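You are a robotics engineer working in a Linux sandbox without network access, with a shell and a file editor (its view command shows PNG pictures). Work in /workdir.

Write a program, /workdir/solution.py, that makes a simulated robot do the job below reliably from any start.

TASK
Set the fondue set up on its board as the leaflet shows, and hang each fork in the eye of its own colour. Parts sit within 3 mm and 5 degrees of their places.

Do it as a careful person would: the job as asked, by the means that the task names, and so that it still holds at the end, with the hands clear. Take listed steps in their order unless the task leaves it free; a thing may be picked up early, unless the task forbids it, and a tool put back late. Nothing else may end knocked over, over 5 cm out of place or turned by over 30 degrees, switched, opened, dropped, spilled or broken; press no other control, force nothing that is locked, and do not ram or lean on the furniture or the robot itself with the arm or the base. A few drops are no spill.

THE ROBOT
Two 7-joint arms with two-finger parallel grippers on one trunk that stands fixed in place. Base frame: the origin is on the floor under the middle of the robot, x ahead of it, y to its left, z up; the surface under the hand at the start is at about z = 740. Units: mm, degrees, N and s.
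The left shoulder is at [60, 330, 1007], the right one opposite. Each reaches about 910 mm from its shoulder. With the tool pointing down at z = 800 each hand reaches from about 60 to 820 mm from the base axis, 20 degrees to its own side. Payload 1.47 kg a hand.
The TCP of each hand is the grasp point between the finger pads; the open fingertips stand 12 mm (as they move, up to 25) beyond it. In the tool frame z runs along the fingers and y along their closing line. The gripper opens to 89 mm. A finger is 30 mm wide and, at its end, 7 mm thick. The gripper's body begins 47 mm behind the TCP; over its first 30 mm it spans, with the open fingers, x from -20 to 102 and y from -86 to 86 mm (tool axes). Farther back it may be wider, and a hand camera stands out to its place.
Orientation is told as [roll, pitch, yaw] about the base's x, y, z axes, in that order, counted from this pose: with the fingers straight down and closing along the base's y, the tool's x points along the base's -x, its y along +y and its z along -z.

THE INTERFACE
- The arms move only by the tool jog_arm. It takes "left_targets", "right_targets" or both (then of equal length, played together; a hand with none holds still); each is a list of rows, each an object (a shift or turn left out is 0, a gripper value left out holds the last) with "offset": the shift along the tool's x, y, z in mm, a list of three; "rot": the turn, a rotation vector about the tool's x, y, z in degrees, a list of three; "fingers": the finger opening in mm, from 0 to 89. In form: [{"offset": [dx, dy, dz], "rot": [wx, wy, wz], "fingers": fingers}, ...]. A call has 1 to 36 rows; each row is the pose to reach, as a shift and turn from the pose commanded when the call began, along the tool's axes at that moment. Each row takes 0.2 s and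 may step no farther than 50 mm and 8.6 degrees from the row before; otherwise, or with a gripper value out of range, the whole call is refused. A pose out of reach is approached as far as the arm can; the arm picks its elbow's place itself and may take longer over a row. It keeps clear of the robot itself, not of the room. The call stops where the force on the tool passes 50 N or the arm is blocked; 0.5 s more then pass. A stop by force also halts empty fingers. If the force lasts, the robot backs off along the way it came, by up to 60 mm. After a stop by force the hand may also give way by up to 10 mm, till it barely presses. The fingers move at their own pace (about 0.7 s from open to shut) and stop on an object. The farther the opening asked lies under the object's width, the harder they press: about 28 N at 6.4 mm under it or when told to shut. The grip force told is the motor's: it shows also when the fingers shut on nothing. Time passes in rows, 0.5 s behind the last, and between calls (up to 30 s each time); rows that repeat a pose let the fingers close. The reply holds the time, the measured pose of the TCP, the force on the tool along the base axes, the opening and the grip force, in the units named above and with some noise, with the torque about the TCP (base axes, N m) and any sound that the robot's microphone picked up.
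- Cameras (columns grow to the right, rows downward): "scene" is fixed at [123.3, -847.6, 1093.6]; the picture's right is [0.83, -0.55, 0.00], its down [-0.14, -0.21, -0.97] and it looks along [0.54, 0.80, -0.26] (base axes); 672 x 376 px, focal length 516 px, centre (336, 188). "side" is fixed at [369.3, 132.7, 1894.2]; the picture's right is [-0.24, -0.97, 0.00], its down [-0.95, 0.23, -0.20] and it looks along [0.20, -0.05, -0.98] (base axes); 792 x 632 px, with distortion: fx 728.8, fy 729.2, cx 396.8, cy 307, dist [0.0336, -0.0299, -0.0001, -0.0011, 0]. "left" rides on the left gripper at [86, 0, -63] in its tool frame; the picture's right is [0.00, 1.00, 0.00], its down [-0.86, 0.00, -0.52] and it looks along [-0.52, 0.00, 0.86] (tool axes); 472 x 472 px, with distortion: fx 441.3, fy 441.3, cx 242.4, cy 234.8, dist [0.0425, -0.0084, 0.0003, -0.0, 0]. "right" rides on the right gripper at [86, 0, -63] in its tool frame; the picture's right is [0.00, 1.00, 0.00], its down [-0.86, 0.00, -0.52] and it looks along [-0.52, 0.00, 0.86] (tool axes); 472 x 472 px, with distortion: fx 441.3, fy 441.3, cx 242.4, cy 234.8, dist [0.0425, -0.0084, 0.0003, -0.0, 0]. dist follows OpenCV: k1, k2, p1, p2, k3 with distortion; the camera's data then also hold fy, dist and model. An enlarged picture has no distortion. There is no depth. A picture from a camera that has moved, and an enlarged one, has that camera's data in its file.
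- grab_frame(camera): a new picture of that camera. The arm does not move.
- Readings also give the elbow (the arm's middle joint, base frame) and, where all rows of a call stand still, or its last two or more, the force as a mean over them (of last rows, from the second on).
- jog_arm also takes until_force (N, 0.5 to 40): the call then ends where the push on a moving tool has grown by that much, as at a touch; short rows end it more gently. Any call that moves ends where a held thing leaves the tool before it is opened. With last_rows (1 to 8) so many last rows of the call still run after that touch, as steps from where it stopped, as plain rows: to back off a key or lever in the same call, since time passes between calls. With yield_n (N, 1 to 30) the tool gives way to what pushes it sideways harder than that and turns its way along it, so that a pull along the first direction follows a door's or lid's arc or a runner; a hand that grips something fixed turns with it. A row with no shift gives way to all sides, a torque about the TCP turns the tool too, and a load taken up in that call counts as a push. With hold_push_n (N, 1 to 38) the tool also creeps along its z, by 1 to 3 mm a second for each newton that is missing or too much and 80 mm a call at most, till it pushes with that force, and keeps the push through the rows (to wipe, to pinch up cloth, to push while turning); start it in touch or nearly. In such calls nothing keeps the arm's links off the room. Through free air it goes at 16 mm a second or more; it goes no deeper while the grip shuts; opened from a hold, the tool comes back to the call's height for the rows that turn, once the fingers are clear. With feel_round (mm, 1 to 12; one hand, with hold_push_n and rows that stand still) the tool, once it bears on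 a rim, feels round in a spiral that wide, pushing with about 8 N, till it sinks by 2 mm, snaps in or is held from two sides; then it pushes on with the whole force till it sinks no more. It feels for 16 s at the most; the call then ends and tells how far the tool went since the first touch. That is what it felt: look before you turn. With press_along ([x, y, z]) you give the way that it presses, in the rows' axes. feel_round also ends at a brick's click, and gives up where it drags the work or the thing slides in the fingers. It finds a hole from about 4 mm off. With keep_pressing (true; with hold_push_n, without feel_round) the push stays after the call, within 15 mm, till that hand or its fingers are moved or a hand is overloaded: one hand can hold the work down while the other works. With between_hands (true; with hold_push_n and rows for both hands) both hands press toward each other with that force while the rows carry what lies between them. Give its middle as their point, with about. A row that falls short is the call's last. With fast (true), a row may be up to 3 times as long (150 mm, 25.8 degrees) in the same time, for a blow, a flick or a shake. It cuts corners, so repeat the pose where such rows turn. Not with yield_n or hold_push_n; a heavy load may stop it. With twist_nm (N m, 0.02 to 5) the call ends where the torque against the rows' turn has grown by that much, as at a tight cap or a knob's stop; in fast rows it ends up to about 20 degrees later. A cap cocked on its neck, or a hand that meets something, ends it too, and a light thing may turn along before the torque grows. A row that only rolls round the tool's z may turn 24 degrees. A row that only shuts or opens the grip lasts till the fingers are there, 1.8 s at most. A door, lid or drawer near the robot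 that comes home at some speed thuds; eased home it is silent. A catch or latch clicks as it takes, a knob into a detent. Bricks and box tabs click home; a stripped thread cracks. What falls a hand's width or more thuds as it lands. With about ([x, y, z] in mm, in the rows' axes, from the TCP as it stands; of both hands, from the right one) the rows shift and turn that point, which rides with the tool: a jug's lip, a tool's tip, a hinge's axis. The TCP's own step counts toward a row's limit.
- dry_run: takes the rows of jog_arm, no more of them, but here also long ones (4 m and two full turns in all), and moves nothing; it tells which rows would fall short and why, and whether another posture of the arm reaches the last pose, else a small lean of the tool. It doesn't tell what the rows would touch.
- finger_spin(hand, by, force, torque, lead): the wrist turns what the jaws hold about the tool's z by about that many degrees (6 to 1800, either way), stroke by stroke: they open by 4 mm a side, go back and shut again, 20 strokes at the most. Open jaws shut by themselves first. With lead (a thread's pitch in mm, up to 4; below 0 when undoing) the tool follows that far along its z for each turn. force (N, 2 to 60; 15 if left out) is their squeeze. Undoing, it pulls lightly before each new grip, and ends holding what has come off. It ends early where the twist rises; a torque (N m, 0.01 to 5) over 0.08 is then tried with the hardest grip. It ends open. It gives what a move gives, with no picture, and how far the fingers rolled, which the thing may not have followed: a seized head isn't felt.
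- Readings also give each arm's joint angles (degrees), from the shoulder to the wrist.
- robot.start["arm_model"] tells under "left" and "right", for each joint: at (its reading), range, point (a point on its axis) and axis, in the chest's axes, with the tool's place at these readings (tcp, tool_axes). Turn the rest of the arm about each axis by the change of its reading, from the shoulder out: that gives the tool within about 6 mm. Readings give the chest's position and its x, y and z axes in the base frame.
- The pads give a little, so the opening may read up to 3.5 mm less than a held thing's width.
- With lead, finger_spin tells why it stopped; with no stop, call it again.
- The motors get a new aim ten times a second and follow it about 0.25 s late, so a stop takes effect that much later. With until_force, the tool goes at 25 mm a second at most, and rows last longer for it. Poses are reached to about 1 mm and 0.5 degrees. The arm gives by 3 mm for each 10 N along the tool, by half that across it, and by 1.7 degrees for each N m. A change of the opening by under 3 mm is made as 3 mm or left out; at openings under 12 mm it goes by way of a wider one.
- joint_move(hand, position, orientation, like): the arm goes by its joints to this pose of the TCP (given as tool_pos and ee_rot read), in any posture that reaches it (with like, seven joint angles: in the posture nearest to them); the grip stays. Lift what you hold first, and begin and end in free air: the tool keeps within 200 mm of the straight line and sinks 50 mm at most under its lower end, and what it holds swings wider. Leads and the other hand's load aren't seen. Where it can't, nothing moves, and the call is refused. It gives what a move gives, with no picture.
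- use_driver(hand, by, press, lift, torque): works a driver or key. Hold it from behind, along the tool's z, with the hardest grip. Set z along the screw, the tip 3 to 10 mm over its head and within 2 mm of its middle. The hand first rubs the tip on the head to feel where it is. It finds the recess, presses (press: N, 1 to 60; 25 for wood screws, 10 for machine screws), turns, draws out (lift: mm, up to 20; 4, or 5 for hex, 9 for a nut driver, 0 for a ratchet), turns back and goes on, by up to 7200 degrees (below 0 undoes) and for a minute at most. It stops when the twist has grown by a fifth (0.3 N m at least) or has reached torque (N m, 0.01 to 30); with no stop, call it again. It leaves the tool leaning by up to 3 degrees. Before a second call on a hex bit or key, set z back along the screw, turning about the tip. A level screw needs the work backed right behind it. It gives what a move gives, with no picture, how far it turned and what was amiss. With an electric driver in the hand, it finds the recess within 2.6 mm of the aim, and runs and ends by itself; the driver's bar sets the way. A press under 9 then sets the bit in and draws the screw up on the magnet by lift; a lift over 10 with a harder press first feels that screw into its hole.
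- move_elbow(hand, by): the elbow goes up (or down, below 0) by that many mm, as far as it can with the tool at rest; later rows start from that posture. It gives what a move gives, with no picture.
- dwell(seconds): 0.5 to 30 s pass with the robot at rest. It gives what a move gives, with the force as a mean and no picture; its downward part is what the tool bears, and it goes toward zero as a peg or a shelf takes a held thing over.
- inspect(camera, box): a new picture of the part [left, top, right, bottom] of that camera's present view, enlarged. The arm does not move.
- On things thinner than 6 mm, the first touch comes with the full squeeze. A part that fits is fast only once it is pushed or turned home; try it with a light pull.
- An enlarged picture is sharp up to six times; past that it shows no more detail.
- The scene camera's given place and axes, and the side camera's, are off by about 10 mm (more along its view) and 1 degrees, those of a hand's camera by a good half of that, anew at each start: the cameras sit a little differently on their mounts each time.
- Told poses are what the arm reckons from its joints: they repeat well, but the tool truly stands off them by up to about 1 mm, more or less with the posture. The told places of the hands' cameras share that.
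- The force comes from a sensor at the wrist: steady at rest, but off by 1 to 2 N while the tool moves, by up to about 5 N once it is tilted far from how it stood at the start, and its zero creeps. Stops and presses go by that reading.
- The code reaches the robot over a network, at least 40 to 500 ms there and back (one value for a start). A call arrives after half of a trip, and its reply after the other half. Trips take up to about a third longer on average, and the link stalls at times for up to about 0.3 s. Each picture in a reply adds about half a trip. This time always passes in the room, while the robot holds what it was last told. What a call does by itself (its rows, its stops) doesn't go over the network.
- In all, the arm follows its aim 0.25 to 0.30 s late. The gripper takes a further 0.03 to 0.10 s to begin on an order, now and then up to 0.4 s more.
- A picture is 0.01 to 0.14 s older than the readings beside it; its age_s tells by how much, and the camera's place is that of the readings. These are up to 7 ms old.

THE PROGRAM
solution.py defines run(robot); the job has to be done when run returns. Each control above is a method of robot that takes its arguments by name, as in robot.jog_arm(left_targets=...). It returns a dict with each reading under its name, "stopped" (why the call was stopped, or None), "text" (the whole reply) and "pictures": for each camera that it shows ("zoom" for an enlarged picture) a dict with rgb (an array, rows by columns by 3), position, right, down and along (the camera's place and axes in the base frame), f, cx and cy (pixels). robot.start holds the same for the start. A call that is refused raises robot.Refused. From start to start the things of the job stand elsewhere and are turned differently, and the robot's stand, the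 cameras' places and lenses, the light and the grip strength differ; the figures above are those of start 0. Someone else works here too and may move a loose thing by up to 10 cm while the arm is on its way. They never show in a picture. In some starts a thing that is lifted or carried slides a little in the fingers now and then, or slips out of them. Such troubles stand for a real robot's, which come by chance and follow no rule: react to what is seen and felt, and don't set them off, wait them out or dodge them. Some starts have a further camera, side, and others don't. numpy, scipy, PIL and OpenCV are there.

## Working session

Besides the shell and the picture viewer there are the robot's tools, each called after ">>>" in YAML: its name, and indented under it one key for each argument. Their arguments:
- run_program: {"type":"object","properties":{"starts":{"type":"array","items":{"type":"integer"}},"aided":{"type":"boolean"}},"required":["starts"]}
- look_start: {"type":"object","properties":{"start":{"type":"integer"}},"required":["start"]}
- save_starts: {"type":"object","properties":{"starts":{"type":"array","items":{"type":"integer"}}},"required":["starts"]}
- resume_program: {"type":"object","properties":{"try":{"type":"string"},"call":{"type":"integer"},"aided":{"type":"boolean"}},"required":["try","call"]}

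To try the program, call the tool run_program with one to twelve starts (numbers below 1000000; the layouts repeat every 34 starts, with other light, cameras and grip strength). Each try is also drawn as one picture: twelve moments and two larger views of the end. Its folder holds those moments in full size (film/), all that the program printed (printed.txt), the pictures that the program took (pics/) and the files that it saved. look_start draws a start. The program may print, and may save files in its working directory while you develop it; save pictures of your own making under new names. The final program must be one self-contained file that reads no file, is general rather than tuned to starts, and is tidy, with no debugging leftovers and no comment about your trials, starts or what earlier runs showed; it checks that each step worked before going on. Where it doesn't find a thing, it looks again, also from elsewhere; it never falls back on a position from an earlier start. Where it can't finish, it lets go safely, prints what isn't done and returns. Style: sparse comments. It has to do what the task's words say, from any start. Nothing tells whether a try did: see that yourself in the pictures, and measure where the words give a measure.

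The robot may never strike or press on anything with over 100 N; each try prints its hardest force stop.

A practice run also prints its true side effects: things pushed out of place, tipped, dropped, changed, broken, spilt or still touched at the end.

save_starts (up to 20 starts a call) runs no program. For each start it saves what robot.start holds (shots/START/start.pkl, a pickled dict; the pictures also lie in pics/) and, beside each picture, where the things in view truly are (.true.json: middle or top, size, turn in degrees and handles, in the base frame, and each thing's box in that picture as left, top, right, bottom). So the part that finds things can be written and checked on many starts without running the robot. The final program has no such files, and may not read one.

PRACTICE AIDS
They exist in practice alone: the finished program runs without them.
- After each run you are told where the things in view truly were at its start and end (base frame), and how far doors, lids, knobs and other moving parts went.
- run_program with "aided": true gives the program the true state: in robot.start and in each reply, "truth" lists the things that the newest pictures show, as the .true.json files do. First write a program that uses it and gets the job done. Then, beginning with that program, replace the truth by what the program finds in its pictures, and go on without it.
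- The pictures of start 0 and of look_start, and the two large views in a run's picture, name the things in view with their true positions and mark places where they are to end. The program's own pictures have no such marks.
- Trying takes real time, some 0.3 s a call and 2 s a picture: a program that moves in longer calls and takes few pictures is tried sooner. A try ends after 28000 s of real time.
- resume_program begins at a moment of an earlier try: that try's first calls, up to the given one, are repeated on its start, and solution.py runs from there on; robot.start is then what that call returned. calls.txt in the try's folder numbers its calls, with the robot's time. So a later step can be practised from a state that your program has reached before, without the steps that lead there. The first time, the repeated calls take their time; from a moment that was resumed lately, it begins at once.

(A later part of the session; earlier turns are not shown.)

View /workdir/dev/m.png

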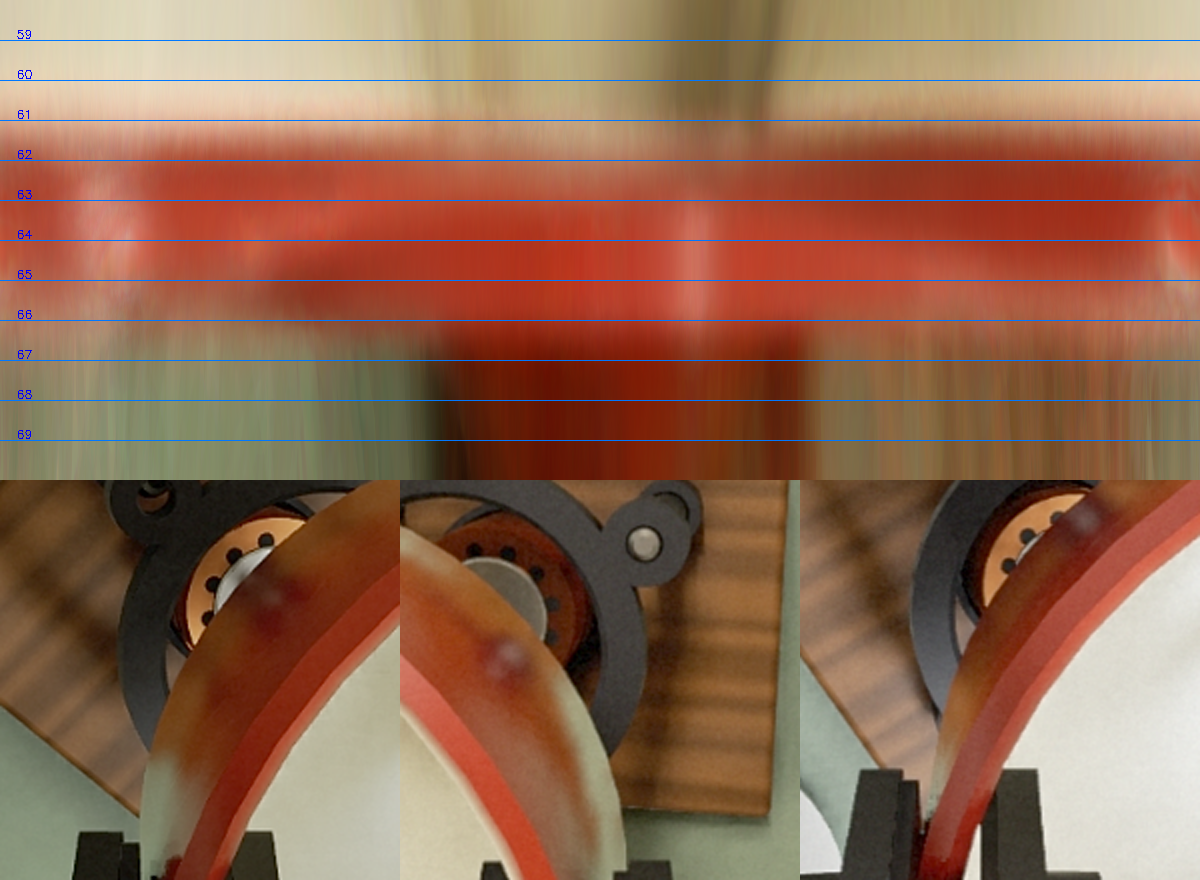

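```bash
cd /workdir && ls && ls src dev && wc -l src/* && cat build.sh && cat src/a_base.py src/b_arm.py
```

```text
build.sh
dev
pics
runs
shots
solution.py
src
start0
dev:
cal.pkl
cal_009_start30.pkl
cal_011_start2.pkl
cal_011_start22.pkl
cal_011_start3.pkl
cal_011_start4.pkl
cal_011_start6.pkl
cal_011_start8.pkl
chk.py
forks.pkl
forks2.pkl
forks2s.pkl
forkss.pkl
g0.py
g1.npy
g1.py
g2.py
g3.py
held.pkl
hook.py
kin0.py
kin1.py
leaf.py
lg.py
m.png
m1.png
mont.py
o1.txt
o17.txt
o18.txt
o2.txt
potc.pkl
potp.pkl
potviews.pkl
rodsA.pkl
rodsA_s.pkl
rodsB.pkl
rodsB_s.pkl
s1.py
s2.py
s3.py
s4.py
s5.py
s6.py
showlog.py
src_v1
src_v2
src_v3
src_v4
t10.py
t11.py
t6.py
t7.py
t8.py
t8a.txt
t9.py
v0.py
v1.py
v10.py
v11.py
v12.py
v13.py
v14.py
v15.py
v16.py
v17.py
v18.py
v19.py
v2.py
v3.py
v4.py
v5.py
v6.py
v7.py
v8.out
v8.py
v9.py
vt.py
w1.py
w10.py
w11.pkl
w11.py
w11a.txt
w12.py
w13.py
w13a.txt
w14.py
w15.py
w16.py
w17.py
w18.py
w19.py
w2.py
w3.py
w4.py
w5.py
w6.py
w7.py
w8.py
w9.py
x1.py
x10.py
x11.py
x12.py
x13.py
x14.py
x2.py
x3.py
x4.py
x5.py
x6.py
x7.py
x8.py
x9.py
xbase.py
y1.py
y10.py
y11.py
y12.py
y13.py
y14.py
y15.py
y16.py
y17.py
y18.py
y19.py
y2.py
y20.py
y21.py
y22.py
y3.py
y4.py
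y5.py
y6.py
y7.py
y8.py
y9.py

src:
a_base.py
b_arm.py
c_vision.py
d_shapes.py
e_things.py
f_job.py
  131 src/a_base.py
  344 src/b_arm.py
  457 src/c_vision.py
  118 src/d_shapes.py
  204 src/e_things.py
  676 src/f_job.py
 1930 total
#!/bin/bash
cd /workdir; cat src/a_base.py src/b_arm.py src/c_vision.py src/d_shapes.py src/e_things.py src/f_job.py > solution.py
[ "$1" = dev ] && cat dev/hook.py >> solution.py
python -c "import solution"
"""Sets up the fondue set on its board and hangs each fork in the eye of its colour.

Lengths are in mm and angles in degrees. Poses are 4 x 4 matrices in the base frame.
"""
import itertools
from contextlib import suppress
from copy import copy
from dataclasses import dataclass, field, replace
from functools import cached_property, partial

import cv2
import numpy as np
from scipy.optimize import least_squares
from scipy.spatial.transform import Rotation

TABLE = 740.0


class Setback(Exception):
    """A step did not work; it may be tried again."""


class OutOfReach(Setback):
    """An arm does not get where it should; it has not touched anything."""


# ---------------------------------------------------------------- poses

def frame(position=(0, 0, 0), rotation=None):
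    pose = np.eye(4)
    pose[:3, 3] = position
    if rotation is not None:
        pose[:3, :3] = rotation
    return pose


def shift(x=0.0, y=0.0, z=0.0):
    return frame((x, y, z))


def turn(axis, angle):
    c, s = np.cos(np.radians(angle)), np.sin(np.radians(angle))
    i, j = {"x": (1, 2), "y": (2, 0), "z": (0, 1)}[axis]
    pose = np.eye(4)
    pose[i, i], pose[i, j], pose[j, i], pose[j, j] = c, -s, s, c
    return pose


def nudge(sixes):
    """The pose for a shift and a rotation vector, or a stack of poses for a stack of them."""
    poses = np.tile(np.eye(4), sixes.shape[:-1] + (1, 1))
    poses[..., :3, :3] = Rotation.from_rotvec(sixes[..., 3:], degrees=True).as_matrix()
    poses[..., :3, 3] = sixes[..., :3]
    return poses


def as_six(pose):
    return np.r_[pose[:3, 3], Rotation.from_matrix(pose[:3, :3]).as_rotvec(degrees=True)]


def standing(x, y, z, yaw=0.0):
    return shift(x, y, z) @ turn("z", yaw)


def pointing(bearing, tilt):
    """Fingers down, then tilted towards the bearing; the camera is on that side."""
    return turn("z", bearing) @ turn("y", -tilt) @ turn("x", 180)


def at_height(pose, z):
    return shift(z=z - pose[2, 3]) @ pose


def inverse(pose):
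    return np.linalg.inv(pose)


def apply(pose, points):
    return np.asarray(points, float) @ np.swapaxes(pose[..., :3, :3], -1, -2) + pose[..., None, :3, 3]


def yaw_of(pose):
    return np.degrees(np.arctan2(-pose[0, 1], pose[1, 1]))


def lean_of(pose):
    return np.degrees(np.arccos(np.clip(pose[2, 2], -1, 1)))


def lies(pose):
    return lean_of(pose) > 40


def unrolled(pose):
    """The pose turned about its own z so that its x points as far up as it can."""
    return pose @ turn("z", np.degrees(np.arctan2(pose[2, 1], pose[2, 0])))


def wrap(angle, period=360.0):
    return (angle + period / 2) % period - period / 2


def length(vectors):
    return np.linalg.norm(vectors, axis=-1)


def unit(vectors):
    return vectors / (length(vectors)[..., None] + 1e-9)


def apart(a, b):
    six = as_six(inverse(a) @ b)
    return length(six[:3]), length(six[3:])


def offset(a, b):
    """Level distance between two poses."""
    return length(a[:2, 3] - b[:2, 3])


def between(a, b, shares):
    """Poses on the straight way from a to b; both may be stacks of poses."""
    shares = np.asarray(shares, float)[:, None]
    spin = Rotation.from_matrix(np.swapaxes(a[..., :3, :3], -1, -2) @ b[..., :3, :3]).as_rotvec()
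    spins = spin[..., None, :] * shares
    poses = np.zeros(spins.shape[:-1] + (4, 4))
    turns = Rotation.from_rotvec(spins.reshape(-1, 3)).as_matrix().reshape(spins.shape + (3,))
    poses[..., :3, :3] = a[..., None, :3, :3] @ turns
    poses[..., 3] = a[..., None, :, 3] + (b - a)[..., None, :, 3] * shares
    return poses


# ---------------------------------------------------------------- arms

FINGERS_DOWN = np.diag([-1.0, 1.0, -1.0])
AMPLE = 30.0  # a margin beyond this earns a plan nothing more
FINGER_BALLS = 12


def fingertip(opening):
    """How far the fingertips stand beyond the TCP."""
    return np.interp(opening, (0, 12, 30, 47, 60, 75, 89), (24.1, 24.8, 24.4, 23.1, 20.8, 17.1, 12.4))


def tool_balls(opening):
    """Balls (x, y, z, radius) that cover the gripper; the fingers' come first."""
    tip, half = fingertip(opening), opening / 2
    finger = ((11.5, 3.5, 4, 4), (8, 7, 21, 8), (6, 11, 42, 11))
    balls = [(i * x, j * (half + y), tip - z, r) for x, y, z, r in finger for i in (1, -1) for j in (1, -1)]
    balls += [(0, j * (30 + 0.42 * opening), -62, 21) for j in (1, -1)]
    balls += [(0, 0, -68, 22), (0, 28, -105, 38), (0, -28, -105, 38), (-42, 0, -100, 30),
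              (88, 0, -66, 22), (56, 0, -98, 16), (0, 0, -165, 48), (0, 0, -240, 52)]
    return np.array(balls)


def prism(pose, top, radius=0.0, half=(0.0, 0.0), lean=0.0):
    """An obstacle that rises from the table: a rounded rectangle, which may lean along its x."""
    return np.array([pose[0, 3], pose[1, 3], np.radians(yaw_of(pose)), *half, radius, top, lean])


def rod(a, b, radius, top):
    way = (b - a)[:2]
    return np.array([*(a + b)[:2] / 2, np.arctan2(way[1], way[0]), length(way) / 2, 0, radius, top, 0])


def room_gaps(centres, radii, obstacles):
    x, y, z = np.moveaxis(centres.astype(np.float32), -1, 0)
    gaps = np.full(x.shape, 500, np.float32)
    for cx, cy, yaw, half_x, half_y, radius, top, lean in np.float32(obstacles):
        c, s, dx, dy = np.cos(yaw), np.sin(yaw), x - cx, y - cy
        u = np.abs(c * dx + s * dy - lean * (np.minimum(z, top) - TABLE)) - half_x
        v = np.abs(c * dy - s * dx) - half_y
        side = np.hypot(np.maximum(u, 0), np.maximum(v, 0)) - radius
        gaps = np.minimum(gaps, np.hypot(np.maximum(side, 0), np.maximum(z - top, 0)))
    return gaps - radii


def tool_gap(poses, opening, obstacles):
    """Clearance of the gripper. The fingers are meant to come near things, and so count less."""
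    balls = tool_balls(opening)
    centres = apply(poses, balls[:, :3])
    gaps = room_gaps(centres, balls[:, 3], obstacles)
    body = np.minimum(gaps, centres[..., 2] - balls[:, 3] - TABLE)[..., FINGER_BALLS:]
    return np.minimum(4 * gaps[..., :FINGER_BALLS].min(-1), 1.5 * body.min(-1))


def segment_gaps(points, a, b):
    along = np.clip(((points - a) * (b - a)).sum(-1) / ((b - a) ** 2).sum(-1), 0, 1)
    return length(points - a - along[..., None] * (b - a))


class Chain:
    """The joints of one arm; every method takes a batch of postures (radians)."""

    def __init__(self, model, chest):
        self.zero = np.radians(model["at"])
        self.low, self.high = np.radians(model["range"]).T
        self.points = apply(chest, model["point"])
        self.axes = unit(np.array(model["axis"]) @ chest[:3, :3].T)
        self.tool = chest @ frame(model["tcp"], Rotation.from_matrix(np.transpose(model["tool_axes"])).as_matrix())
        self.skews = [np.cross(np.eye(3), axis) for axis in self.axes]

    def forward(self, q):
        spin, move = np.tile(np.eye(3), (len(q), 1, 1)), np.zeros((len(q), 3))
        axes, joints = np.zeros((2, len(q), 7, 3))
        for i, skew in enumerate(self.skews):
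            axes[:, i], joints[:, i] = spin @ self.axes[i], spin @ self.points[i] + move
            angle = (q[:, i] - self.zero[i])[:, None, None]
            spin = spin @ (np.eye(3) + np.sin(angle) * skew + (1 - np.cos(angle)) * (skew @ skew))
            move = joints[:, i] - spin @ self.points[i]
        poses = np.tile(np.eye(4), (len(q), 1, 1))
        poses[:, :3, :3], poses[:, :3, 3] = spin @ self.tool[:3, :3], spin @ self.tool[:3, 3] + move
        jacobians = np.concatenate([np.cross(axes, poses[:, None, :3, 3] - joints) / 1000, axes], 2)
        return poses, np.swapaxes(jacobians, 1, 2), joints

    def solve(self, q, goals, steps):
        """Least joint motion towards the goals, which is also how the arm follows rows."""
        for _ in range(steps):
            poses, jac, _ = self.forward(q)
            spins = goals[..., :3, :3] @ np.swapaxes(poses[:, :3, :3], 1, 2)
            error = np.c_[(goals[..., :3, 3] - poses[:, :3, 3]) / 1000, Rotation.from_matrix(spins).as_rotvec()]
            back = np.swapaxes(jac, 1, 2)
            step = (back @ np.linalg.solve(jac @ back + 1e-5 * np.eye(6), error[..., None]))[..., 0]
            q = np.clip(q + step / np.maximum(1, np.abs(step).max(1, keepdims=True) / 0.5), self.low, self.high)
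        return q, length(error) < 2e-3

    def limb_balls(self, joints):
        elbow, wrist = joints[:, 3:4], joints[:, 4:5]
        shares = np.array([0, 0.3, 0.55, 0.8, 1])[:, None]
        return elbow + (wrist - elbow) * shares, np.array([62, 70, 60, 45, 50.0])

    def own_gap(self, poses, joints, balls):
        """Clearance of the wrist, the gripper and its load from the rest of this arm."""
        limbs, radii = self.limb_balls(joints)
        centres = np.concatenate([apply(poses, balls[:, :3]), limbs[:, 3:]], 1)
        radii = np.r_[balls[:, 3], radii[3:]]
        shoulder = joints[:, :1]
        foot = segment_gaps(centres, shoulder - (0, 0, 300), shoulder) - radii - 68
        upper = segment_gaps(centres, shoulder, joints[:, 2:3]) - radii - 55
        fore = segment_gaps(centres, joints[:, 3:4], joints[:, 4:5]) - radii - 42
        fore = fore[:, :-2][:, balls[:, 2] > -150]
        return np.minimum(np.minimum(foot, upper).min(1), fore.min(1))

    def margin(self, q, opening, obstacles):
        poses, jac, joints = self.forward(q)
        limits = np.degrees(np.minimum(q - self.low, self.high - q).min(1))
        ease = np.sqrt(np.abs(np.linalg.eigvalsh(jac @ np.swapaxes(jac, 1, 2))[:, 0]))
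        limbs, radii = self.limb_balls(joints)
        room = room_gaps(limbs, radii, obstacles).min(1)
        above = (limbs[..., 2] - radii).min(1) - TABLE - 80
        own = self.own_gap(poses, joints, tool_balls(opening))
        return np.min([2.5 * limits, 450 * ease, room - 10, above, own], 0)


@dataclass
class Plan:
    hand: "Hand"
    choice: object
    posture: np.ndarray
    margin: float = 0.0
    score: float = 0.0


class Hand:
    """One arm with its gripper and camera."""

    def __init__(self, robot, readings, name):
        self.robot, self.readings, self.name = robot, readings, name
        self.side = 1 if name == "left" else -1
        chest = frame(readings["chest position"], np.transpose(readings["chest axes"]))
        self.chain = Chain(readings["arm_model"][name], chest)
        self.shoulder = self.chain.points[0]
        self.aim = self.pose
        self.opening = self.gap
        self.width = 0.0  # of what it is meant to hold
        self.mount = np.eye(4)
        self.balance = np.ones(3, np.float32)
        self.other = None

    @property
    def pose(self):
        spin = Rotation.from_euler("xyz", self.readings[f"{self.name}_ee_rot"], degrees=True).as_matrix()
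        return frame(self.readings[f"{self.name}_tool_pos"], spin @ FINGERS_DOWN)

    @property
    def posture(self):
        return np.radians(self.readings[f"{self.name}_joint angles"])

    @property
    def gap(self):
        return self.readings[f"{self.name}_finger_gap"]

    @property
    def holds(self):
        return self.opening == 0 and abs(self.gap - self.width) < 4.5

    def bearing(self, pose):
        return np.degrees(np.arctan2(pose[1, 3] - self.shoulder[1], pose[0, 3] - self.shoulder[0]))

    def call(self, control, **arguments):
        try:
            reply = getattr(self.robot, control)(**arguments)
        except self.robot.Refused as refusal:
            raise Setback(f"{control} was refused: {refusal}") from None
        self.readings.update({key: value for key, value in reply.items() if key.startswith(("left_", "right_"))})
        return reply

    def follow(self, poses, **options):
        """Runs through the poses; gives why it stopped, or None."""
        size = 36 if options else 22
        for first in range(0, len(poses), size):
            batch = poses[first:first + size]
            sixes = [as_six(inverse(self.aim) @ pose) for pose in batch]
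            rows = [{"offset": six[:3].tolist(), "rot": six[3:].tolist()} for six in sixes]
            stopped = self.call("jog_arm", **{f"{self.name}_targets": rows}, **options)["stopped"]
            self.aim = batch[-1]
            if stopped:
                self.aim = self.pose
                return stopped
        return None

    def move(self, *goals, pace=40.0):
        """Straight moves through free air."""
        poses = [self.aim]
        for goal in goals:
            distance, angle = apart(poses[-1], goal)
            count = int(1.3 * max(distance / pace, angle / min(8, pace / 4))) + 1
            shares = np.arange(1, count + 1) / count
            poses += list(between(poses[-1], goal, shares - 0.045 * np.sin(2 * np.pi * shares)))
        stopped = self.follow(poses[1:] + [poses[-1]] * 2)
        distance, angle = apart(self.pose, goals[-1])
        if stopped:
            raise Setback(stopped)
        if distance > 6 or angle > 3:
            self.aim = self.pose
            raise OutOfReach(f"the {self.name} hand fell short by {distance:.0f} mm and {angle:.0f} degrees")
        self.aim = between(self.aim, self.pose, [0.3])[0]

    def feel(self, goal, force, pace=2.0):
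        """A slow straight move that ends at a touch; tells whether it touched."""
        distance, angle = apart(self.aim, goal)
        count = int(max(distance / pace, angle / 2)) + 1
        poses = list(between(self.aim, goal, np.arange(1, count + 1) / count))
        return self.follow(poses + [goal] * 2, until_force=force) is not None

    def look(self, box=None):
        if box is None:
            return View(self.call("grab_frame", camera=self.name)["pictures"][self.name], self)
        return View(self.call("inspect", camera=self.name, box=box)["pictures"]["zoom"], self)

    def fingers(self, opening):
        self.opening = float(np.clip(opening, 0, 89))
        self.call("jog_arm", **{f"{self.name}_targets": [{"fingers": self.opening}]})

    def seeds(self, goals):
        """Postures from which to search for each goal: the elbow swung both ways, the wrist both ways."""
        bearings = np.arctan2(goals[:, 1, 3] - self.shoulder[1], goals[:, 0, 3] - self.shoulder[0])
        rolls = bearings - np.arctan2(goals[:, 1, 0], goals[:, 0, 0])
        shapes = [(-0.9 * swing, -0.2, swing, 1.9, flip, 1.1 if flip == 0 else -0.8, flip)
                  for swing in (0, 0.6, -0.6, 1.3, -1.3) for flip in (0, 2.6, -2.6)]
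        q = np.tile(shapes, (len(goals), 1, 1))
        q[..., 0] += bearings[:, None]
        q[..., 6] = wrap(q[..., 6] + rolls[:, None], 2 * np.pi)
        return np.concatenate([np.clip(q, self.chain.low, self.chain.high),
                               np.tile(self.posture, (len(goals), 1, 1))], 1)

    def rate(self, paths, opening, obstacles):
        """For each path of poses: the best posture to begin with, and the least margin along it."""
        seeds = self.seeds(paths[:, 0])
        owner = np.repeat(np.arange(len(paths)), seeds.shape[1])
        first, reached = self.chain.solve(seeds.reshape(-1, 7), paths[owner, 0], 16)
        q, margins = first.copy(), np.where(reached, AMPLE, -1.0)
        for step in range(paths.shape[1]):
            live = margins > 0
            if not live.any():
                break
            q[live], reached = self.chain.solve(q[live], paths[owner[live], step], 4)
            margins[live] = np.minimum(margins[live], np.where(reached, self.chain.margin(q[live], opening, obstacles), -1))
        detour = length(first - self.posture) + 2 * np.abs(first[:, 2]) + np.abs(first[:, 4])
        best = (margins - 0.8 * detour).reshape(len(paths), -1).argmax(1) + np.arange(len(paths)) * seeds.shape[1]
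        return first[best], margins[best], 0.8 * detour[best]

    def way_gap(self, q, load, obstacles, brink):
        poses, _, joints = self.chain.forward(q)
        balls = np.vstack([tool_balls(max(self.opening, self.gap)), load])
        limbs, radii = self.chain.limb_balls(joints)
        centres, radii = np.concatenate([apply(poses, balls[:, :3]), limbs], 1), np.r_[balls[:, 3], radii]
        room = np.minimum(room_gaps(centres, radii, obstacles), centres[..., 2] - radii - TABLE - 60)
        headroom = np.maximum(1330 - centres[..., 2], 620 - centres[..., 0]) + 60 - radii
        other = (length(centres[:, :, None] - self.other.balls()[:, :3]) - self.other.balls()[:, 3]).min(2) - radii
        over = apply(poses, load[:, :3])[..., 0].min(1, initial=1000) - brink
        return np.min([*np.min([room, headroom, other], 2), over, self.chain.own_gap(poses, joints, balls) + 20], 0)

    def balls(self):
        poses, _, joints = self.chain.forward(self.posture[None])
        tool, (limbs, radii) = tool_balls(89)[FINGER_BALLS - 4:], self.chain.limb_balls(joints)
        return np.vstack([np.c_[apply(poses[0], tool[:, :3]), tool[:, 3]], np.c_[limbs[0], radii],
                          np.r_[self.shoulder, 80], np.r_[joints[0, :3:2].mean(0), 70]])

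    def travel(self, goal, obstacles, load=np.zeros((0, 4)), brink=0.0):
        """Goes to a posture by the joints, round the obstacles; the load stays beyond the brink."""
        start, shares = self.posture, np.linspace(0, 1, 13)[:, None]
        wanted = min(40, self.way_gap(np.array([start, goal]), load, obstacles, brink).min() - 4)
        random = np.random.default_rng(0)
        routes = []
        for spread in (0, 0.25, 0.5, 0.8):
            vias = (start + goal) / 2 + spread * random.normal(size=(90 if spread else 1, 7))
            vias = np.clip(vias, self.chain.low + 0.1, self.chain.high - 0.1)[:, None]
            ways = np.concatenate([start + (vias - start) * shares, vias + (goal - vias) * shares[1:]], 1)
            gaps = self.way_gap(ways.reshape(-1, 7), load, obstacles, brink).reshape(len(ways), -1).min(1)
            lengths = length(np.diff(ways, axis=1)).sum(1)
            routes += [(min(gap, wanted), -far, way) for gap, far, way in zip(gaps, lengths, ways)]
            gap, _, way = max(routes, key=lambda route: route[:2])
            if gap >= wanted:
                break
        if gap < min(15, wanted):
            raise OutOfReach(f"the {self.name} arm has no free way")
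        self.hop(way)

    def hop(self, way):
        poses = self.chain.forward(way)[0]
        line = np.linspace(0, 1, len(way))[:, None]
        straight = np.abs(way - way[0] - (way[-1] - way[0]) * line).max() < 0.03
        bulge = segment_gaps(poses[:, :3, 3], poses[0, :3, 3], poses[-1, :3, 3] + 0.01).max()
        sag = min(poses[0, 2, 3], poses[-1, 2, 3]) - poses[:, 2, 3].min()
        if len(way) < 3 or (straight and bulge < 90 and sag < 25):
            angles = Rotation.from_matrix(poses[-1, :3, :3] @ FINGERS_DOWN).as_euler("xyz", degrees=True)
            try:
                stopped = self.call("joint_move", hand=self.name, position=poses[-1, :3, 3].tolist(),
                                    orientation=angles.tolist(), like=np.degrees(way[-1]).tolist())["stopped"]
            except Setback:
                if len(way) < 3:
                    return self.move(poses[-1])
            else:
                self.aim = self.pose if stopped else poses[-1]
                if stopped:
                    raise Setback(stopped)
                return
        self.hop(way[:len(way) // 2 + 1])
        self.hop(way[len(way) // 2:])


def worth(margin):
    return np.minimum(margin, AMPLE) - 2 * np.maximum(0, 10 - margin)


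def choose(options, steps, opening, obstacles):
    """The best plan among options (cost, hand, choice, key poses); None if none will do."""
    best = None
    for hand in dict.fromkeys(option[1] for option in options):
        own = [option for option in options if option[1] is hand]
        keys = np.array([option[3] for option in own])
        stretch = length(apply(keys, [(0, 0, -247)])[..., 0, :] - hand.shoulder).max(1)
        near = np.flatnonzero(stretch < 712)
        if not len(near):
            continue
        keys = keys[near]
        legs = [between(keys[:, i], keys[:, i + 1], np.arange(1, n + 1) / n) for i, n in enumerate(steps)]
        paths = np.concatenate([keys[:, :1]] + legs, 1)
        around = obstacles + [prism(frame(hand.other.shoulder), hand.other.shoulder[2] + 200, 110)]
        gaps = tool_gap(paths, opening, around).min(1)
        costs = np.array([own[i][0] for i in near])
        hopes = worth(gaps) + worth((716 - stretch[near]) * 1.2) - costs
        order = [i for i in np.argsort(-hopes, kind="stable") if gaps[i] > 2]
        for first in range(0, min(len(order), 320), 40):
            batch = order[first:first + 40]
            if best and best.score + 6 >= hopes[batch[0]]:
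                break
            postures, margins, detours = hand.rate(paths[batch], opening, around)
            for i, posture, margin, detour in zip(batch, postures, margins, detours):
                score = worth(gaps[i]) + worth(margin) - costs[i] - detour
                if margin > 2 and (best is None or score > best.score):
                    best = Plan(hand, own[near[i]][2], posture, min(margin, gaps[i]), score)
    return best
```

```bash
cd /workdir && cat src/c_vision.py
```

```text
# ---------------------------------------------------------------- vision

CAMERA = shift(86, 0, -63) @ turn("y", -31.11) @ turn("z", 90)
UNSEEN = 0.3  # the score of an edge point that a picture does not show


def ramp(values, zero, one):
    return np.clip((values - zero) / (one - zero), 0, 1)


def sample(image, pixels, mode=cv2.INTER_LINEAR):
    flat = np.float32(pixels).reshape(-1, 2)
    padded = np.resize(flat, (-(-len(flat) // 512) * 512 or 512, 2)).reshape(-1, 512, 2)
    values = cv2.remap(image, padded, None, mode, borderMode=cv2.BORDER_REPLICATE)
    return values.reshape(-1, *image.shape[2:])[:len(flat)].reshape(*pixels.shape[:-1], *image.shape[2:])


def circle(radius, z, count, x=0.0, y=0.0):
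    angles = 2 * np.pi * (np.arange(count) + 0.5) / count
    return np.c_[x + radius * np.cos(angles), y + radius * np.sin(angles), np.full(count, z)]


def segment(a, b, count):
    return np.array(a) + np.subtract(b, a) * ((np.arange(count) + 0.5) / count)[:, None]


def flanks(core, along, radius, eye):
    """The two outlines of a round rod with these points and directions of its core."""
    across = np.cross(along, eye - core)
    share = np.minimum(radius / length(across), 1)[:, None]
    front = core + radius * share * np.cross(unit(across), along)
    return [front + side * radius * np.sqrt(1 - share ** 2) * unit(across) for side in (1, -1)]


@dataclass
class Shape:
    """What a thing looks like, in its own frame."""

    rims: list = field(default_factory=list)  # (radius, z, x, y) of circles about z
    lines: list = field(default_factory=list)  # (from, to)
    tubes: list = field(default_factory=list)  # (inner, outer, low, high, x, y) of solids that hide things
    walls: list = field(default_factory=list)  # (radius, from, to) of cylinders, which are seen in profile
    beads: list = field(default_factory=list)  # (radius, thickness, z, x, y) of round rims, likewise
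    paint: list = field(default_factory=list)  # (colour, points); the first patch is centred, and leads a search
    reach: float = 0.0  # how far out the features lie that show its turn; 0 if it is round
    period: float = 360.0
    contrast: float = 1.0  # the share of its edges that can be expected to show

    @cached_property
    def bare(self):
        """The same without the table round it."""
        return replace(self, paint=[patch for patch in self.paint if patch[0] != "table"])

    def joined(self, other, pose):
        """The edges of this shape with those of another that stands upright at the pose."""
        def at(middle):
            return apply(pose, [(*(middle or (0, 0)), 0)])[0, :2]

        up = pose[2, 3]
        return Shape(
            self.rims + [(radius, z + up, *at(middle)) for radius, z, *middle in other.rims],
            self.lines + [apply(pose, line) for line in other.lines],
            self.tubes + [(a, b, low + up, high + up, *at(middle)) for a, b, low, high, *middle in other.tubes],
            self.walls + [(radius, *apply(pose, ends)) for radius, *ends in other.walls],
            self.beads + [(radius, girth, z + up, *at(middle)) for radius, girth, z, *middle in other.beads],
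            reach=self.reach)

    def hides(self, points, eye):
        hidden = np.zeros(len(points), bool)
        rays = eye - points
        rise = np.where(np.abs(rays[:, 2]) < 1e-6, 1e-6, rays[:, 2])
        for inner, outer, low, high, *middle in self.tubes:
            ends = np.clip((np.array([[low + 0.3], [high - 0.3]]) - points[:, 2]) / rise, 0, 1)
            near, far = ends.min(0), ends.max(0)
            start, step = points[:, :2] - (middle or (0, 0)), rays[:, :2]
            closest = np.clip(-(start * step).sum(1) / ((step ** 2).sum(1) + 1e-9), near, far)
            radii = [length(start + step * share[:, None]) for share in (closest, near, far)]
            hidden |= (far > near) & (radii[0] < outer - 0.15) & (np.maximum(radii[1], radii[2]) > inner + 0.15)
        return hidden

    def outline(self, eye, spacing):
        """Points on the edges that are seen from the eye, and the edges' directions there."""
        lines, points, tangents = list(self.lines), [], []
        for radius, girth, z, *middle in [(radius, 0, *rest) for radius, *rest in self.rims] + self.beads:
            count = int(np.clip(2 * np.pi * radius / spacing, 12, 120))
            core, along = circle(radius, z, count, *middle), np.cross((0, 0, 1), circle(1, 0, count))
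            for edge in flanks(core, along, girth / 2, eye) if girth else [core]:
                points.append(edge)
                tangents.append(along)
        for radius, *ends in self.walls:
            lines += flanks(np.array(ends), unit(np.subtract(*ends)), radius, eye)
        for a, b in lines:
            way = np.subtract(b, a)
            seen = length(np.cross(way, unit(eye - a)))
            points.append(segment(a, b, int(np.clip(seen / spacing, 1, 30))))
            tangents.append(np.tile(unit(way), (len(points[-1]), 1)))
        points, tangents = np.vstack(points), np.vstack(tangents)
        visible = ~self.hides(points, eye)
        return points[visible], tangents[visible]


class View:
    """One picture of a hand's camera."""

    def __init__(self, picture, hand):
        axes = Rotation.from_matrix(np.transpose([picture[key] for key in ("right", "down", "along")]))
        self.hand, self.gap = hand, hand.gap
        self.tool = frame(hand.pose[:3, 3], axes.as_matrix() @ CAMERA[:3, :3].T)
        self.focus, self.centre = picture["f"], np.float32([picture["cx"], picture["cy"]]) - 0.5
        self.distortion = picture.get("dist", (0, 0))[:2]
        self.rgb = np.float32(picture["rgb"]) / 255
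        self.size = np.float32(self.rgb.shape[1::-1])
        self.lab = cv2.GaussianBlur(cv2.cvtColor(self.rgb, cv2.COLOR_RGB2Lab), (0, 0), 0.8)
        self.maps = {}

    @property
    def camera(self):
        return self.tool @ CAMERA @ self.hand.mount

    def pixels(self, points):
        """Pixels of points in the camera's frame."""
        flat = points[..., :2] / np.maximum(points[..., 2:], 1)
        square = np.minimum(flat[..., :1] ** 2 + flat[..., 1:] ** 2, 1)
        return flat * (self.focus * (1 + square * (self.distortion[0] + self.distortion[1] * square))) + self.centre

    def project(self, points):
        return self.pixels(apply(inverse(self.camera), points))

    def ground(self, pixels, z):
        rays = np.c_[(pixels - self.centre) / self.focus, np.ones(len(pixels))] @ self.camera[:3, :3].T
        return self.camera[:3, 3] + rays * (z - self.camera[2, 3]) / np.minimum(rays[:, 2:], -0.4)

    @property
    def middle(self):
        """The spot of the table in the middle of the picture."""
        return frame(self.ground(self.size[None] / 2, TABLE)[0])

    def grain(self, pose):
        """Millimetres to a pixel at this pose."""
        return length(pose[:3, 3] - self.camera[:3, 3]) / self.focus

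    @property
    def finger_depth(self):
        key = self.hand.mount.tobytes()
        if key not in self.maps:
            self.maps[key] = self.cast_fingers(CAMERA @ self.hand.mount)
        return self.maps[key]

    def cast_fingers(self, mount):
        grid = np.stack(np.meshgrid(*[np.arange(0, n, 2.0) for n in self.size]), -1)
        rays = np.dstack([(grid - self.centre) / self.focus, np.ones(grid.shape[:2])]) @ mount[:3, :3].T
        tip, half, depth = fingertip(self.gap), self.gap / 2, np.full(grid.shape[:2], 1e4, np.float32)
        for side, (thick, end) in itertools.product((1, -1), ((9, tip + 1), (15, tip - 12), (30, tip - 36))):
            corners = np.array([(-16, side * (half - 0.3), -50), (16.5, side * (half + thick), end)])
            hits = (corners[:, None, None] - mount[:3, 3]) / (rays + 1e-9)
            enter, leave = hits.min(0).max(-1), hits.max(0).min(-1)
            depth = np.where((enter < leave) & (enter < depth), np.float32(enter), depth)
        return cv2.erode(depth, np.ones((3, 3)))

    def shows(self, points, pixels):
        inside = (np.minimum(pixels, self.size - 1 - pixels).min(-1) > 3) & (points[..., 2] > 20)
        return inside & (points[..., 2] < sample(self.finger_depth, pixels / 2, cv2.INTER_NEAREST) + 1)

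    @cached_property
    def colours(self):
        rgb = cv2.GaussianBlur(self.rgb, (0, 0), 1) * self.hand.balance
        hue, purity, value = cv2.split(cv2.cvtColor(rgb, cv2.COLOR_RGB2HSV))
        value = value / np.percentile(value[:len(value) * 3 // 5], 60)

        def tint(middle, width, least, most=1.0):
            near = ramp(np.abs(wrap(hue - middle)), 1.4 * width, 0.8 * width) * ramp(value, 0.15, 0.3)
            return near * ramp(purity, least - 0.12, least + 0.05) * ramp(purity, most + 0.13, most)

        maps = {"red": tint(3, 12, 0.52), "yellow": tint(54, 10, 0.68), "green": tint(118, 24, 0.45),
                "blue": tint(216, 24, 0.3), "purple": tint(290, 35, 0.28), "wood": tint(28, 20, 0.33),
                "pale": tint(52, 15, 0.26, 0.55) * ramp(value, 0.5, 0.8), "table": tint(102, 32, 0.16, 0.4),
                "paper": ramp(purity, 0.3, 0.18) * ramp(value, 0.7, 0.95), "dark": ramp(value, 0.62, 0.42),
                "white": ramp(purity, 0.23, 0.16) * ramp(value, 0.85, 1.15)}
        maps["paper"] *= 1 - maps["table"]
        return {name: np.uint8(255 * values) for name, values in maps.items()}

    def edge_field(self, blur):
        """Edge directions as doubled angles, weighed by contrast."""
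        if blur not in self.maps:
            if blur:
                self.maps[blur] = cv2.GaussianBlur(self.edge_field(0), (0, 0), blur) * float(np.hypot(1, blur / 1.8))
            else:
                gx, gy = (cv2.Sobel(self.lab, -1, i, 1 - i, scale=1 / 8) for i in (1, 0))
                power = (gx * gx + gy * gy).sum(-1, keepdims=True) + 2.0 ** 2
                self.maps[0] = np.dstack([(gx * gx - gy * gy).sum(-1), 2 * (gx * gy).sum(-1)]) / power
        return self.maps[blur]

    def facing(self, shape, pose, spacing):
        """The shape's edge points that face this camera, in the shape's frame."""
        return shape.outline((inverse(pose) @ self.camera)[:3, 3], spacing * self.grain(pose))

    def outline(self, shape, pose, others=(), spacing=4.0):
        """The shape's edge points that this picture shows."""
        eye = self.camera[None, :3, 3]
        points, tangents = self.facing(shape, pose, spacing)
        seen = apply(inverse(self.camera) @ pose, points)
        keep = self.shows(seen, self.pixels(seen))
        for other, place in others:
            keep &= ~other.hides(apply(inverse(place) @ pose, points), apply(inverse(place), eye)[0])
        return points[keep], tangents[keep], keep.sum() / max(len(keep), 1)

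    def normals(self, relative, points, tangents):
        seen = apply(relative, points)
        pixels = self.pixels(seen)
        along = unit(self.pixels(seen + 0.2 * tangents @ np.swapaxes(relative[..., :3, :3], -1, -2)) - pixels)
        return seen, pixels, along[..., ::-1] * np.float32((-1, 1))

    def edge_score(self, poses, points, tangents, step=0.0):
        """For each pose: how well the points lie on edges of their own direction, within about the step."""
        if not len(points):
            return np.zeros(len(poses))
        seen, pixels, normal = self.normals(np.float32(inverse(self.camera) @ poses), points, tangents)
        values = sample(self.edge_field(round(0.5 * step / self.grain(poses[len(poses) // 2]))), pixels)
        x, y = normal[..., 0], normal[..., 1]
        agree = np.minimum(values[..., 0] * (x * x - y * y) + values[..., 1] * 2 * x * y, 1)
        return np.where(self.shows(seen, pixels), agree, UNSEEN).mean(-1)

    def evidence(self, shape, pose, others=(), step=0.25, par=UNSEEN):
        """How many edge points bear out the pose, less those that gainsay it; what it hides counts nothing."""
        points, tangents, _ = self.outline(shape, pose, others)
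        return len(points) * (self.edge_score(pose[None], points, tangents, step)[0] - par)

    def paint_scores(self, poses, paint):
        """For each pose and patch of paint: how many of its points have the colour, and how many are shown."""
        relative, hits, counts = np.float32(inverse(self.camera) @ poses), [], []
        for colour, points in paint:
            seen = np.float32(apply(relative, points))
            pixels = self.pixels(seen)
            shown = self.shows(seen, pixels)
            values = sample(self.colours[colour.split()[-1]], pixels) / np.float32(255)
            hits.append(((1 - values if colour.startswith("not") else values) * shown).mean(-1))
            counts.append(shown.mean(-1))
        return np.array(hits), np.array(counts)

    def edge_points(self, relative, points, tangents, window):
        """Where the nearest strong edges cross the points' normals: pixels, normals and weights."""
        _, pixels, normal = self.normals(relative, points, tangents)
        steps = np.arange(-window - 1, window + 1.01, 0.5)
        profiles = sample(self.lab, pixels[:, None] + normal[:, None] * steps[:, None], cv2.INTER_CUBIC)
        slope, steps = length(profiles[:, 2:] - profiles[:, :-2]), steps[2:-2]
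        before, here, after = slope[:, :-2], slope[:, 1:-1], slope[:, 2:]
        merit = np.sqrt(here) * ((here >= after) & (here > before)) * np.exp(-(steps / window) ** 2 * 1.5)
        pick = np.arange(len(points)), merit.argmax(1)
        bend = np.minimum(before[pick] - 2 * here[pick] + after[pick], -1e-6)
        moves = steps[pick[1]] + np.clip(0.25 * (before[pick] - after[pick]) / bend, -0.5, 0.5)
        return pixels + normal * moves[:, None], normal, (merit[pick] > 0) * ramp(here[pick], 1, 6)


def paint_score(views, poses, shape):
    hits, counts = np.sum([view.paint_scores(poses, shape.paint) for view in views], 0)
    return (hits / np.maximum(counts, 0.6)).mean(0)


def adjust(views, shape, arrange, spread, others=(), windows=(4, 2.5, 1.5)):
    """Fits numbers to the edges. arrange(numbers) gives the shape's pose and a correction of the camera."""
    numbers, spread = np.zeros(len(spread)), np.maximum(spread, 1e-4)
    for window in windows:
        pose, correction = arrange(numbers)
        matches = []
        for view in views:
            points, tangents, _ = view.outline(shape, pose, others)
            if len(points):
                relative = inverse(view.camera @ correction) @ pose
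                matches.append((view, points, *view.edge_points(relative, points, tangents, window)))
        if not matches:
            break

        def misses(trial):
            pose, correction = arrange(trial)
            return np.concatenate([((view.pixels(apply(inverse(view.camera @ correction) @ pose, points)) - goal)
                                    * normal).sum(1) for view, points, goal, normal, _ in matches])

        weights = np.concatenate([match[-1] for match in matches])
        for _ in range(4):
            miss = misses(numbers)
            slopes = np.transpose([misses(numbers + 0.01 * axis) - miss for axis in np.eye(len(spread))]) / 0.01
            trust = 0.2 * weights / (1 + (miss / (0.3 * window)) ** 2)
            normal_matrix = slopes.T @ (slopes * trust[:, None]) + np.diag(spread ** -2.0)
            numbers = numbers - np.linalg.solve(normal_matrix, slopes.T @ (trust * miss) + numbers / spread ** 2)
    return numbers


@dataclass
class Sighting:
    pose: np.ndarray
    edges: float
    paint: float
    share: float

    @property
    def quality(self):
        return (self.edges + self.paint) / 2 * min(1, 0.4 + self.share)


def swings(pivot, pose, sixes):
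    """The pose moved by each of the sixes, in the pivot's frame."""
    return pivot @ nudge(sixes) @ inverse(pivot) @ pose


def refine(views, shape, pose, spread, pivot, others=()):
    six = adjust(views, shape, lambda six: (swings(pivot, pose, six), np.eye(4)), spread, others)
    return swings(pivot, pose, six)


def judge(view, shape, pose, others=()):
    points, tangents, share = view.outline(shape, pose, others)
    edges = view.edge_score(pose[None], points, tangents)[0] / shape.contrast
    if not shape.paint:
        return Sighting(pose, edges, 1.0, share)
    hits, counts = view.paint_scores(pose[None], shape.paint)
    return Sighting(pose, edges, hits.sum() / max(counts.sum(), 0.5), share)


def track(view, shape, pose, span, spread, pivot=None, others=(), lever=None):
    """The best pose within the span of the given one, fitted as freely as the spread allows."""
    pivot = shift(*pose[:3, 3]) if pivot is None else pivot
    span = np.array(span, float)
    scale = np.r_[1, 1, 1, np.full(3, np.radians(1) * (lever or shape.reach or 1))]
    step = max(1.2 * view.grain(pose), (np.prod((2 * span * scale)[span > 0]) / 2500) ** (1 / max(1, (span > 0).sum())))
    while span.any():
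        points, tangents, _ = view.outline(shape, pose, others)
        thin = max(1, len(points) // 90)
        counts = np.ceil(span * scale / step).astype(int)
        sixes = np.array(list(itertools.product(*[np.linspace(-s, s, 2 * n + 1) for s, n in zip(span, counts)])))
        poses = swings(pivot, pose, sixes)
        scores = view.edge_score(poses, points[::thin], tangents[::thin], step)
        if shape.paint:
            scores = scores + 0.5 * paint_score([view], poses, shape)
        pose = poses[(scores - 0.03 * length(sixes / np.maximum(span, 1e-6))).argmax()]
        span, step = (span > 0) * 1.5 * step / scale * (step > 2.5 * view.grain(pose)), step / 3
    return judge(view, shape, refine([view], shape, pose, spread, pivot, others), others)


def level(shape, distance, angle, rise=0.0):
    return np.array([distance, distance, rise, 0, 0, angle if shape.reach else 0])


def search(view, shape, rest, count, taken=()):
    """Sightings of the shape anywhere outside the taken prisms; rest is how it would lie at x = y = 0."""
    height = apply(rest, shape.paint[0][1])[:, 2].mean()
    corners = view.ground(np.array([(0, 0), (0, 1), (1, 0), (1, 1)]) * view.size, height)[:, :2]
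    low, high = corners.min(0), corners.max(0)
    step = max(2.0, np.sqrt(np.prod(high - low)) / 170)
    grid = np.stack(np.meshgrid(*[np.arange(a, b, step) for a, b in zip(low, high)]), -1).reshape(-1, 2)
    grid = grid[room_gaps(np.c_[grid, np.full(len(grid), rest[2, 3] + 5)], 0, taken) > 3]
    places = np.tile(np.eye(4), (len(grid), 1, 1))
    places[:, :2, 3] = grid
    places = places[view.paint_scores(places @ rest, shape.paint[:1])[0][0] > 0.3]
    if not len(places):
        return []
    places = places[::len(places) // 6000 + 1]
    turns = np.array([turn("z", yaw) @ rest for yaw in np.arange(0, shape.period if shape.reach else 1, 12)])
    poses = (places[:, None] @ turns).reshape(-1, 4, 4)
    scores = np.concatenate([paint_score([view], poses[i:i + 8000], shape) for i in range(0, len(poses), 8000)])
    best = np.argsort(-scores)[:4000]
    points, tangents = shape.outline(apply(inverse(rest), [(0, 0, TABLE + 2000)])[0], 3.0)
    thin = max(1, len(points) // 60)
    poses = poses[best]
    scores = scores[best] + 0.7 * view.edge_score(poses, points[::thin], tangents[::thin], step)
    sightings = []
    while len(sightings) < count and scores.max() > 0.5:
        pose = poses[scores.argmax()]
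        sightings.append(track(view, shape, pose, level(shape, 6, 8), level(shape, 5, 5)))
        alike = np.abs(poses[:, :3, :3] - pose[:3, :3]).max((1, 2)) < 0.7
        scores[(length(poses[:, :2, 3] - pose[:2, 3]) < 18) & alike] = 0
    return sightings


def locate(views, shape, pose, centre, rise, others):
    """Fits a pose to views from several sides, free in all ways; rise is how far up the first view's ray it may be."""
    random, pivot = np.random.default_rng(0), shift(z=centre)
    ray = (views[0].camera - pose @ pivot)[:3, 3]
    poses = np.tile(pose, (9000, 1, 1))
    poses[:, :3, 3] += np.outer(rise * (random.exponential(size=len(poses)) - 0.3), ray / ray[2])
    for step, swing in ((7, 24), (5, 12), (3, 6), (1.5, 3)):
        sixes = random.normal(size=(len(poses), 6)) * np.repeat((step, swing), 3) * random.random((len(poses), 1))
        poses = poses @ pivot @ nudge(sixes) @ inverse(pivot)
        scores = 0.7 * paint_score(views, poses, shape) - np.maximum(0, TABLE + 3 - (poses @ pivot)[:, 2, 3]) / 20
        for view in views:
            points, tangents = view.facing(shape, pose, 5)
            thin = max(1, len(points) // 45)
            scores += view.edge_score(poses, points[::thin], tangents[::thin], step) / len(views)
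        poses = np.repeat(poses[np.argsort(-scores)[:20]], 150, 0)
        pose = poses[0]
    return refine(views, shape, pose, (3, 3, 3, 3, 3, 3), pose @ pivot, others)


def agreement(views, shape, pose, others=()):
    """How well all the pictures together bear out the shape at this pose."""
    outlines = [(view, *view.outline(shape, pose, others)) for view in views]
    shown = [(view.edge_score(pose[None], points, tangents, 3)[0], len(points), share)
             for view, points, tangents, share in outlines if share > 0.3]
    if not shown:
        return Sighting(pose, 0.0, 0.0, 0.0)
    edges, weights, shares = np.transpose(shown)
    paint = paint_score(views, pose[None], shape)[0]
    return Sighting(pose, np.average(edges, weights=weights) / shape.contrast, paint, shares.sum())


def best_painted(views, shape, poses):
    scores = np.concatenate([paint_score(views, poses[i:i + 8000], shape) for i in range(0, len(poses), 8000)])
    return poses[scores.argmax()], scores.max()


def viewpoint(target, attitude, distance):
    """The pose of a tool with this attitude that has the target in plain view of its camera."""
    return frame(target, attitude[:3, :3]) @ frame(-apply(CAMERA, [(0, -0.1 * distance, distance)])[0])


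def white_balance(view):
    """Gains that give the table, which fills most of the view, its usual green."""
    middle = np.median(view.rgb[:280].reshape(-1, 3), 0)
    return np.float32(np.clip(np.array([0.86, 1, 0.72]) * middle[1] / middle, 0.8, 1.25))


def table_edge(views):
    """The x of the nearest line that lies mostly on the table."""
    lines = np.array([shift(x, 0, TABLE) for x in range(200, 480, 4)])
    paint = [("table", segment((0, -500, 0), (0, 500, 0), 50))]
    hits, counts = np.sum([view.paint_scores(lines, paint) for view in views], 0)[:, 0]
    return lines[np.argmax(hits > 0.5 * counts + 0.05), 0, 3]


def calibrate(views, shape, poses, guess):
    """The correction of the camera's mount and the shape's pose that agree with all views; also the misfit."""
    spread = np.array([8, 8, 8, 0.8, 0.8, 0.8, 20, 20, 3])
    points = [view.outline(shape, pose, spacing=12)[0] for view, pose in zip(views, poses)]
    goals = [view.project(apply(pose, own)) for view, pose, own in zip(views, poses, points)]

    def arrange(numbers):
        return guess @ standing(numbers[6], numbers[7], 0, numbers[8]), nudge(numbers[:6])

    def misses(numbers):
        pose, correction = arrange(numbers)
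        return np.concatenate([view.pixels(apply(inverse(view.camera @ correction) @ pose, own)) - goal
                               for view, own, goal in zip(views, points, goals)]).ravel()

    rough = least_squares(lambda x: np.r_[0.1 * misses(x), x / spread], np.zeros(9), diff_step=1e-3).x
    fine = adjust(views, shape, lambda x: arrange(rough + x), spread, windows=(4, 3, 2, 1.5, 1.5))
    return (*arrange(rough + fine), np.sqrt(np.mean(misses(rough) ** 2)))



def squint(views, distance):
    """A turn of the camera about what it sees at this distance that centres it between the open fingers."""
    asides = []
    for view in map(copy, views):
        view.maps = {view.hand.mount.tobytes(): np.full_like(view.finger_depth, 1e4)}
        pose = track(view, FINGERTIPS, view.tool, (4, 4, 4, 0, 0, 0), (4, 4, 4, 0, 0, 0)).pose
        asides.append((inverse(view.tool) @ pose)[1, 3])
    return shift(z=distance) @ turn("y", np.degrees(np.median(asides) / (distance - 130))) @ shift(z=-distance)
```

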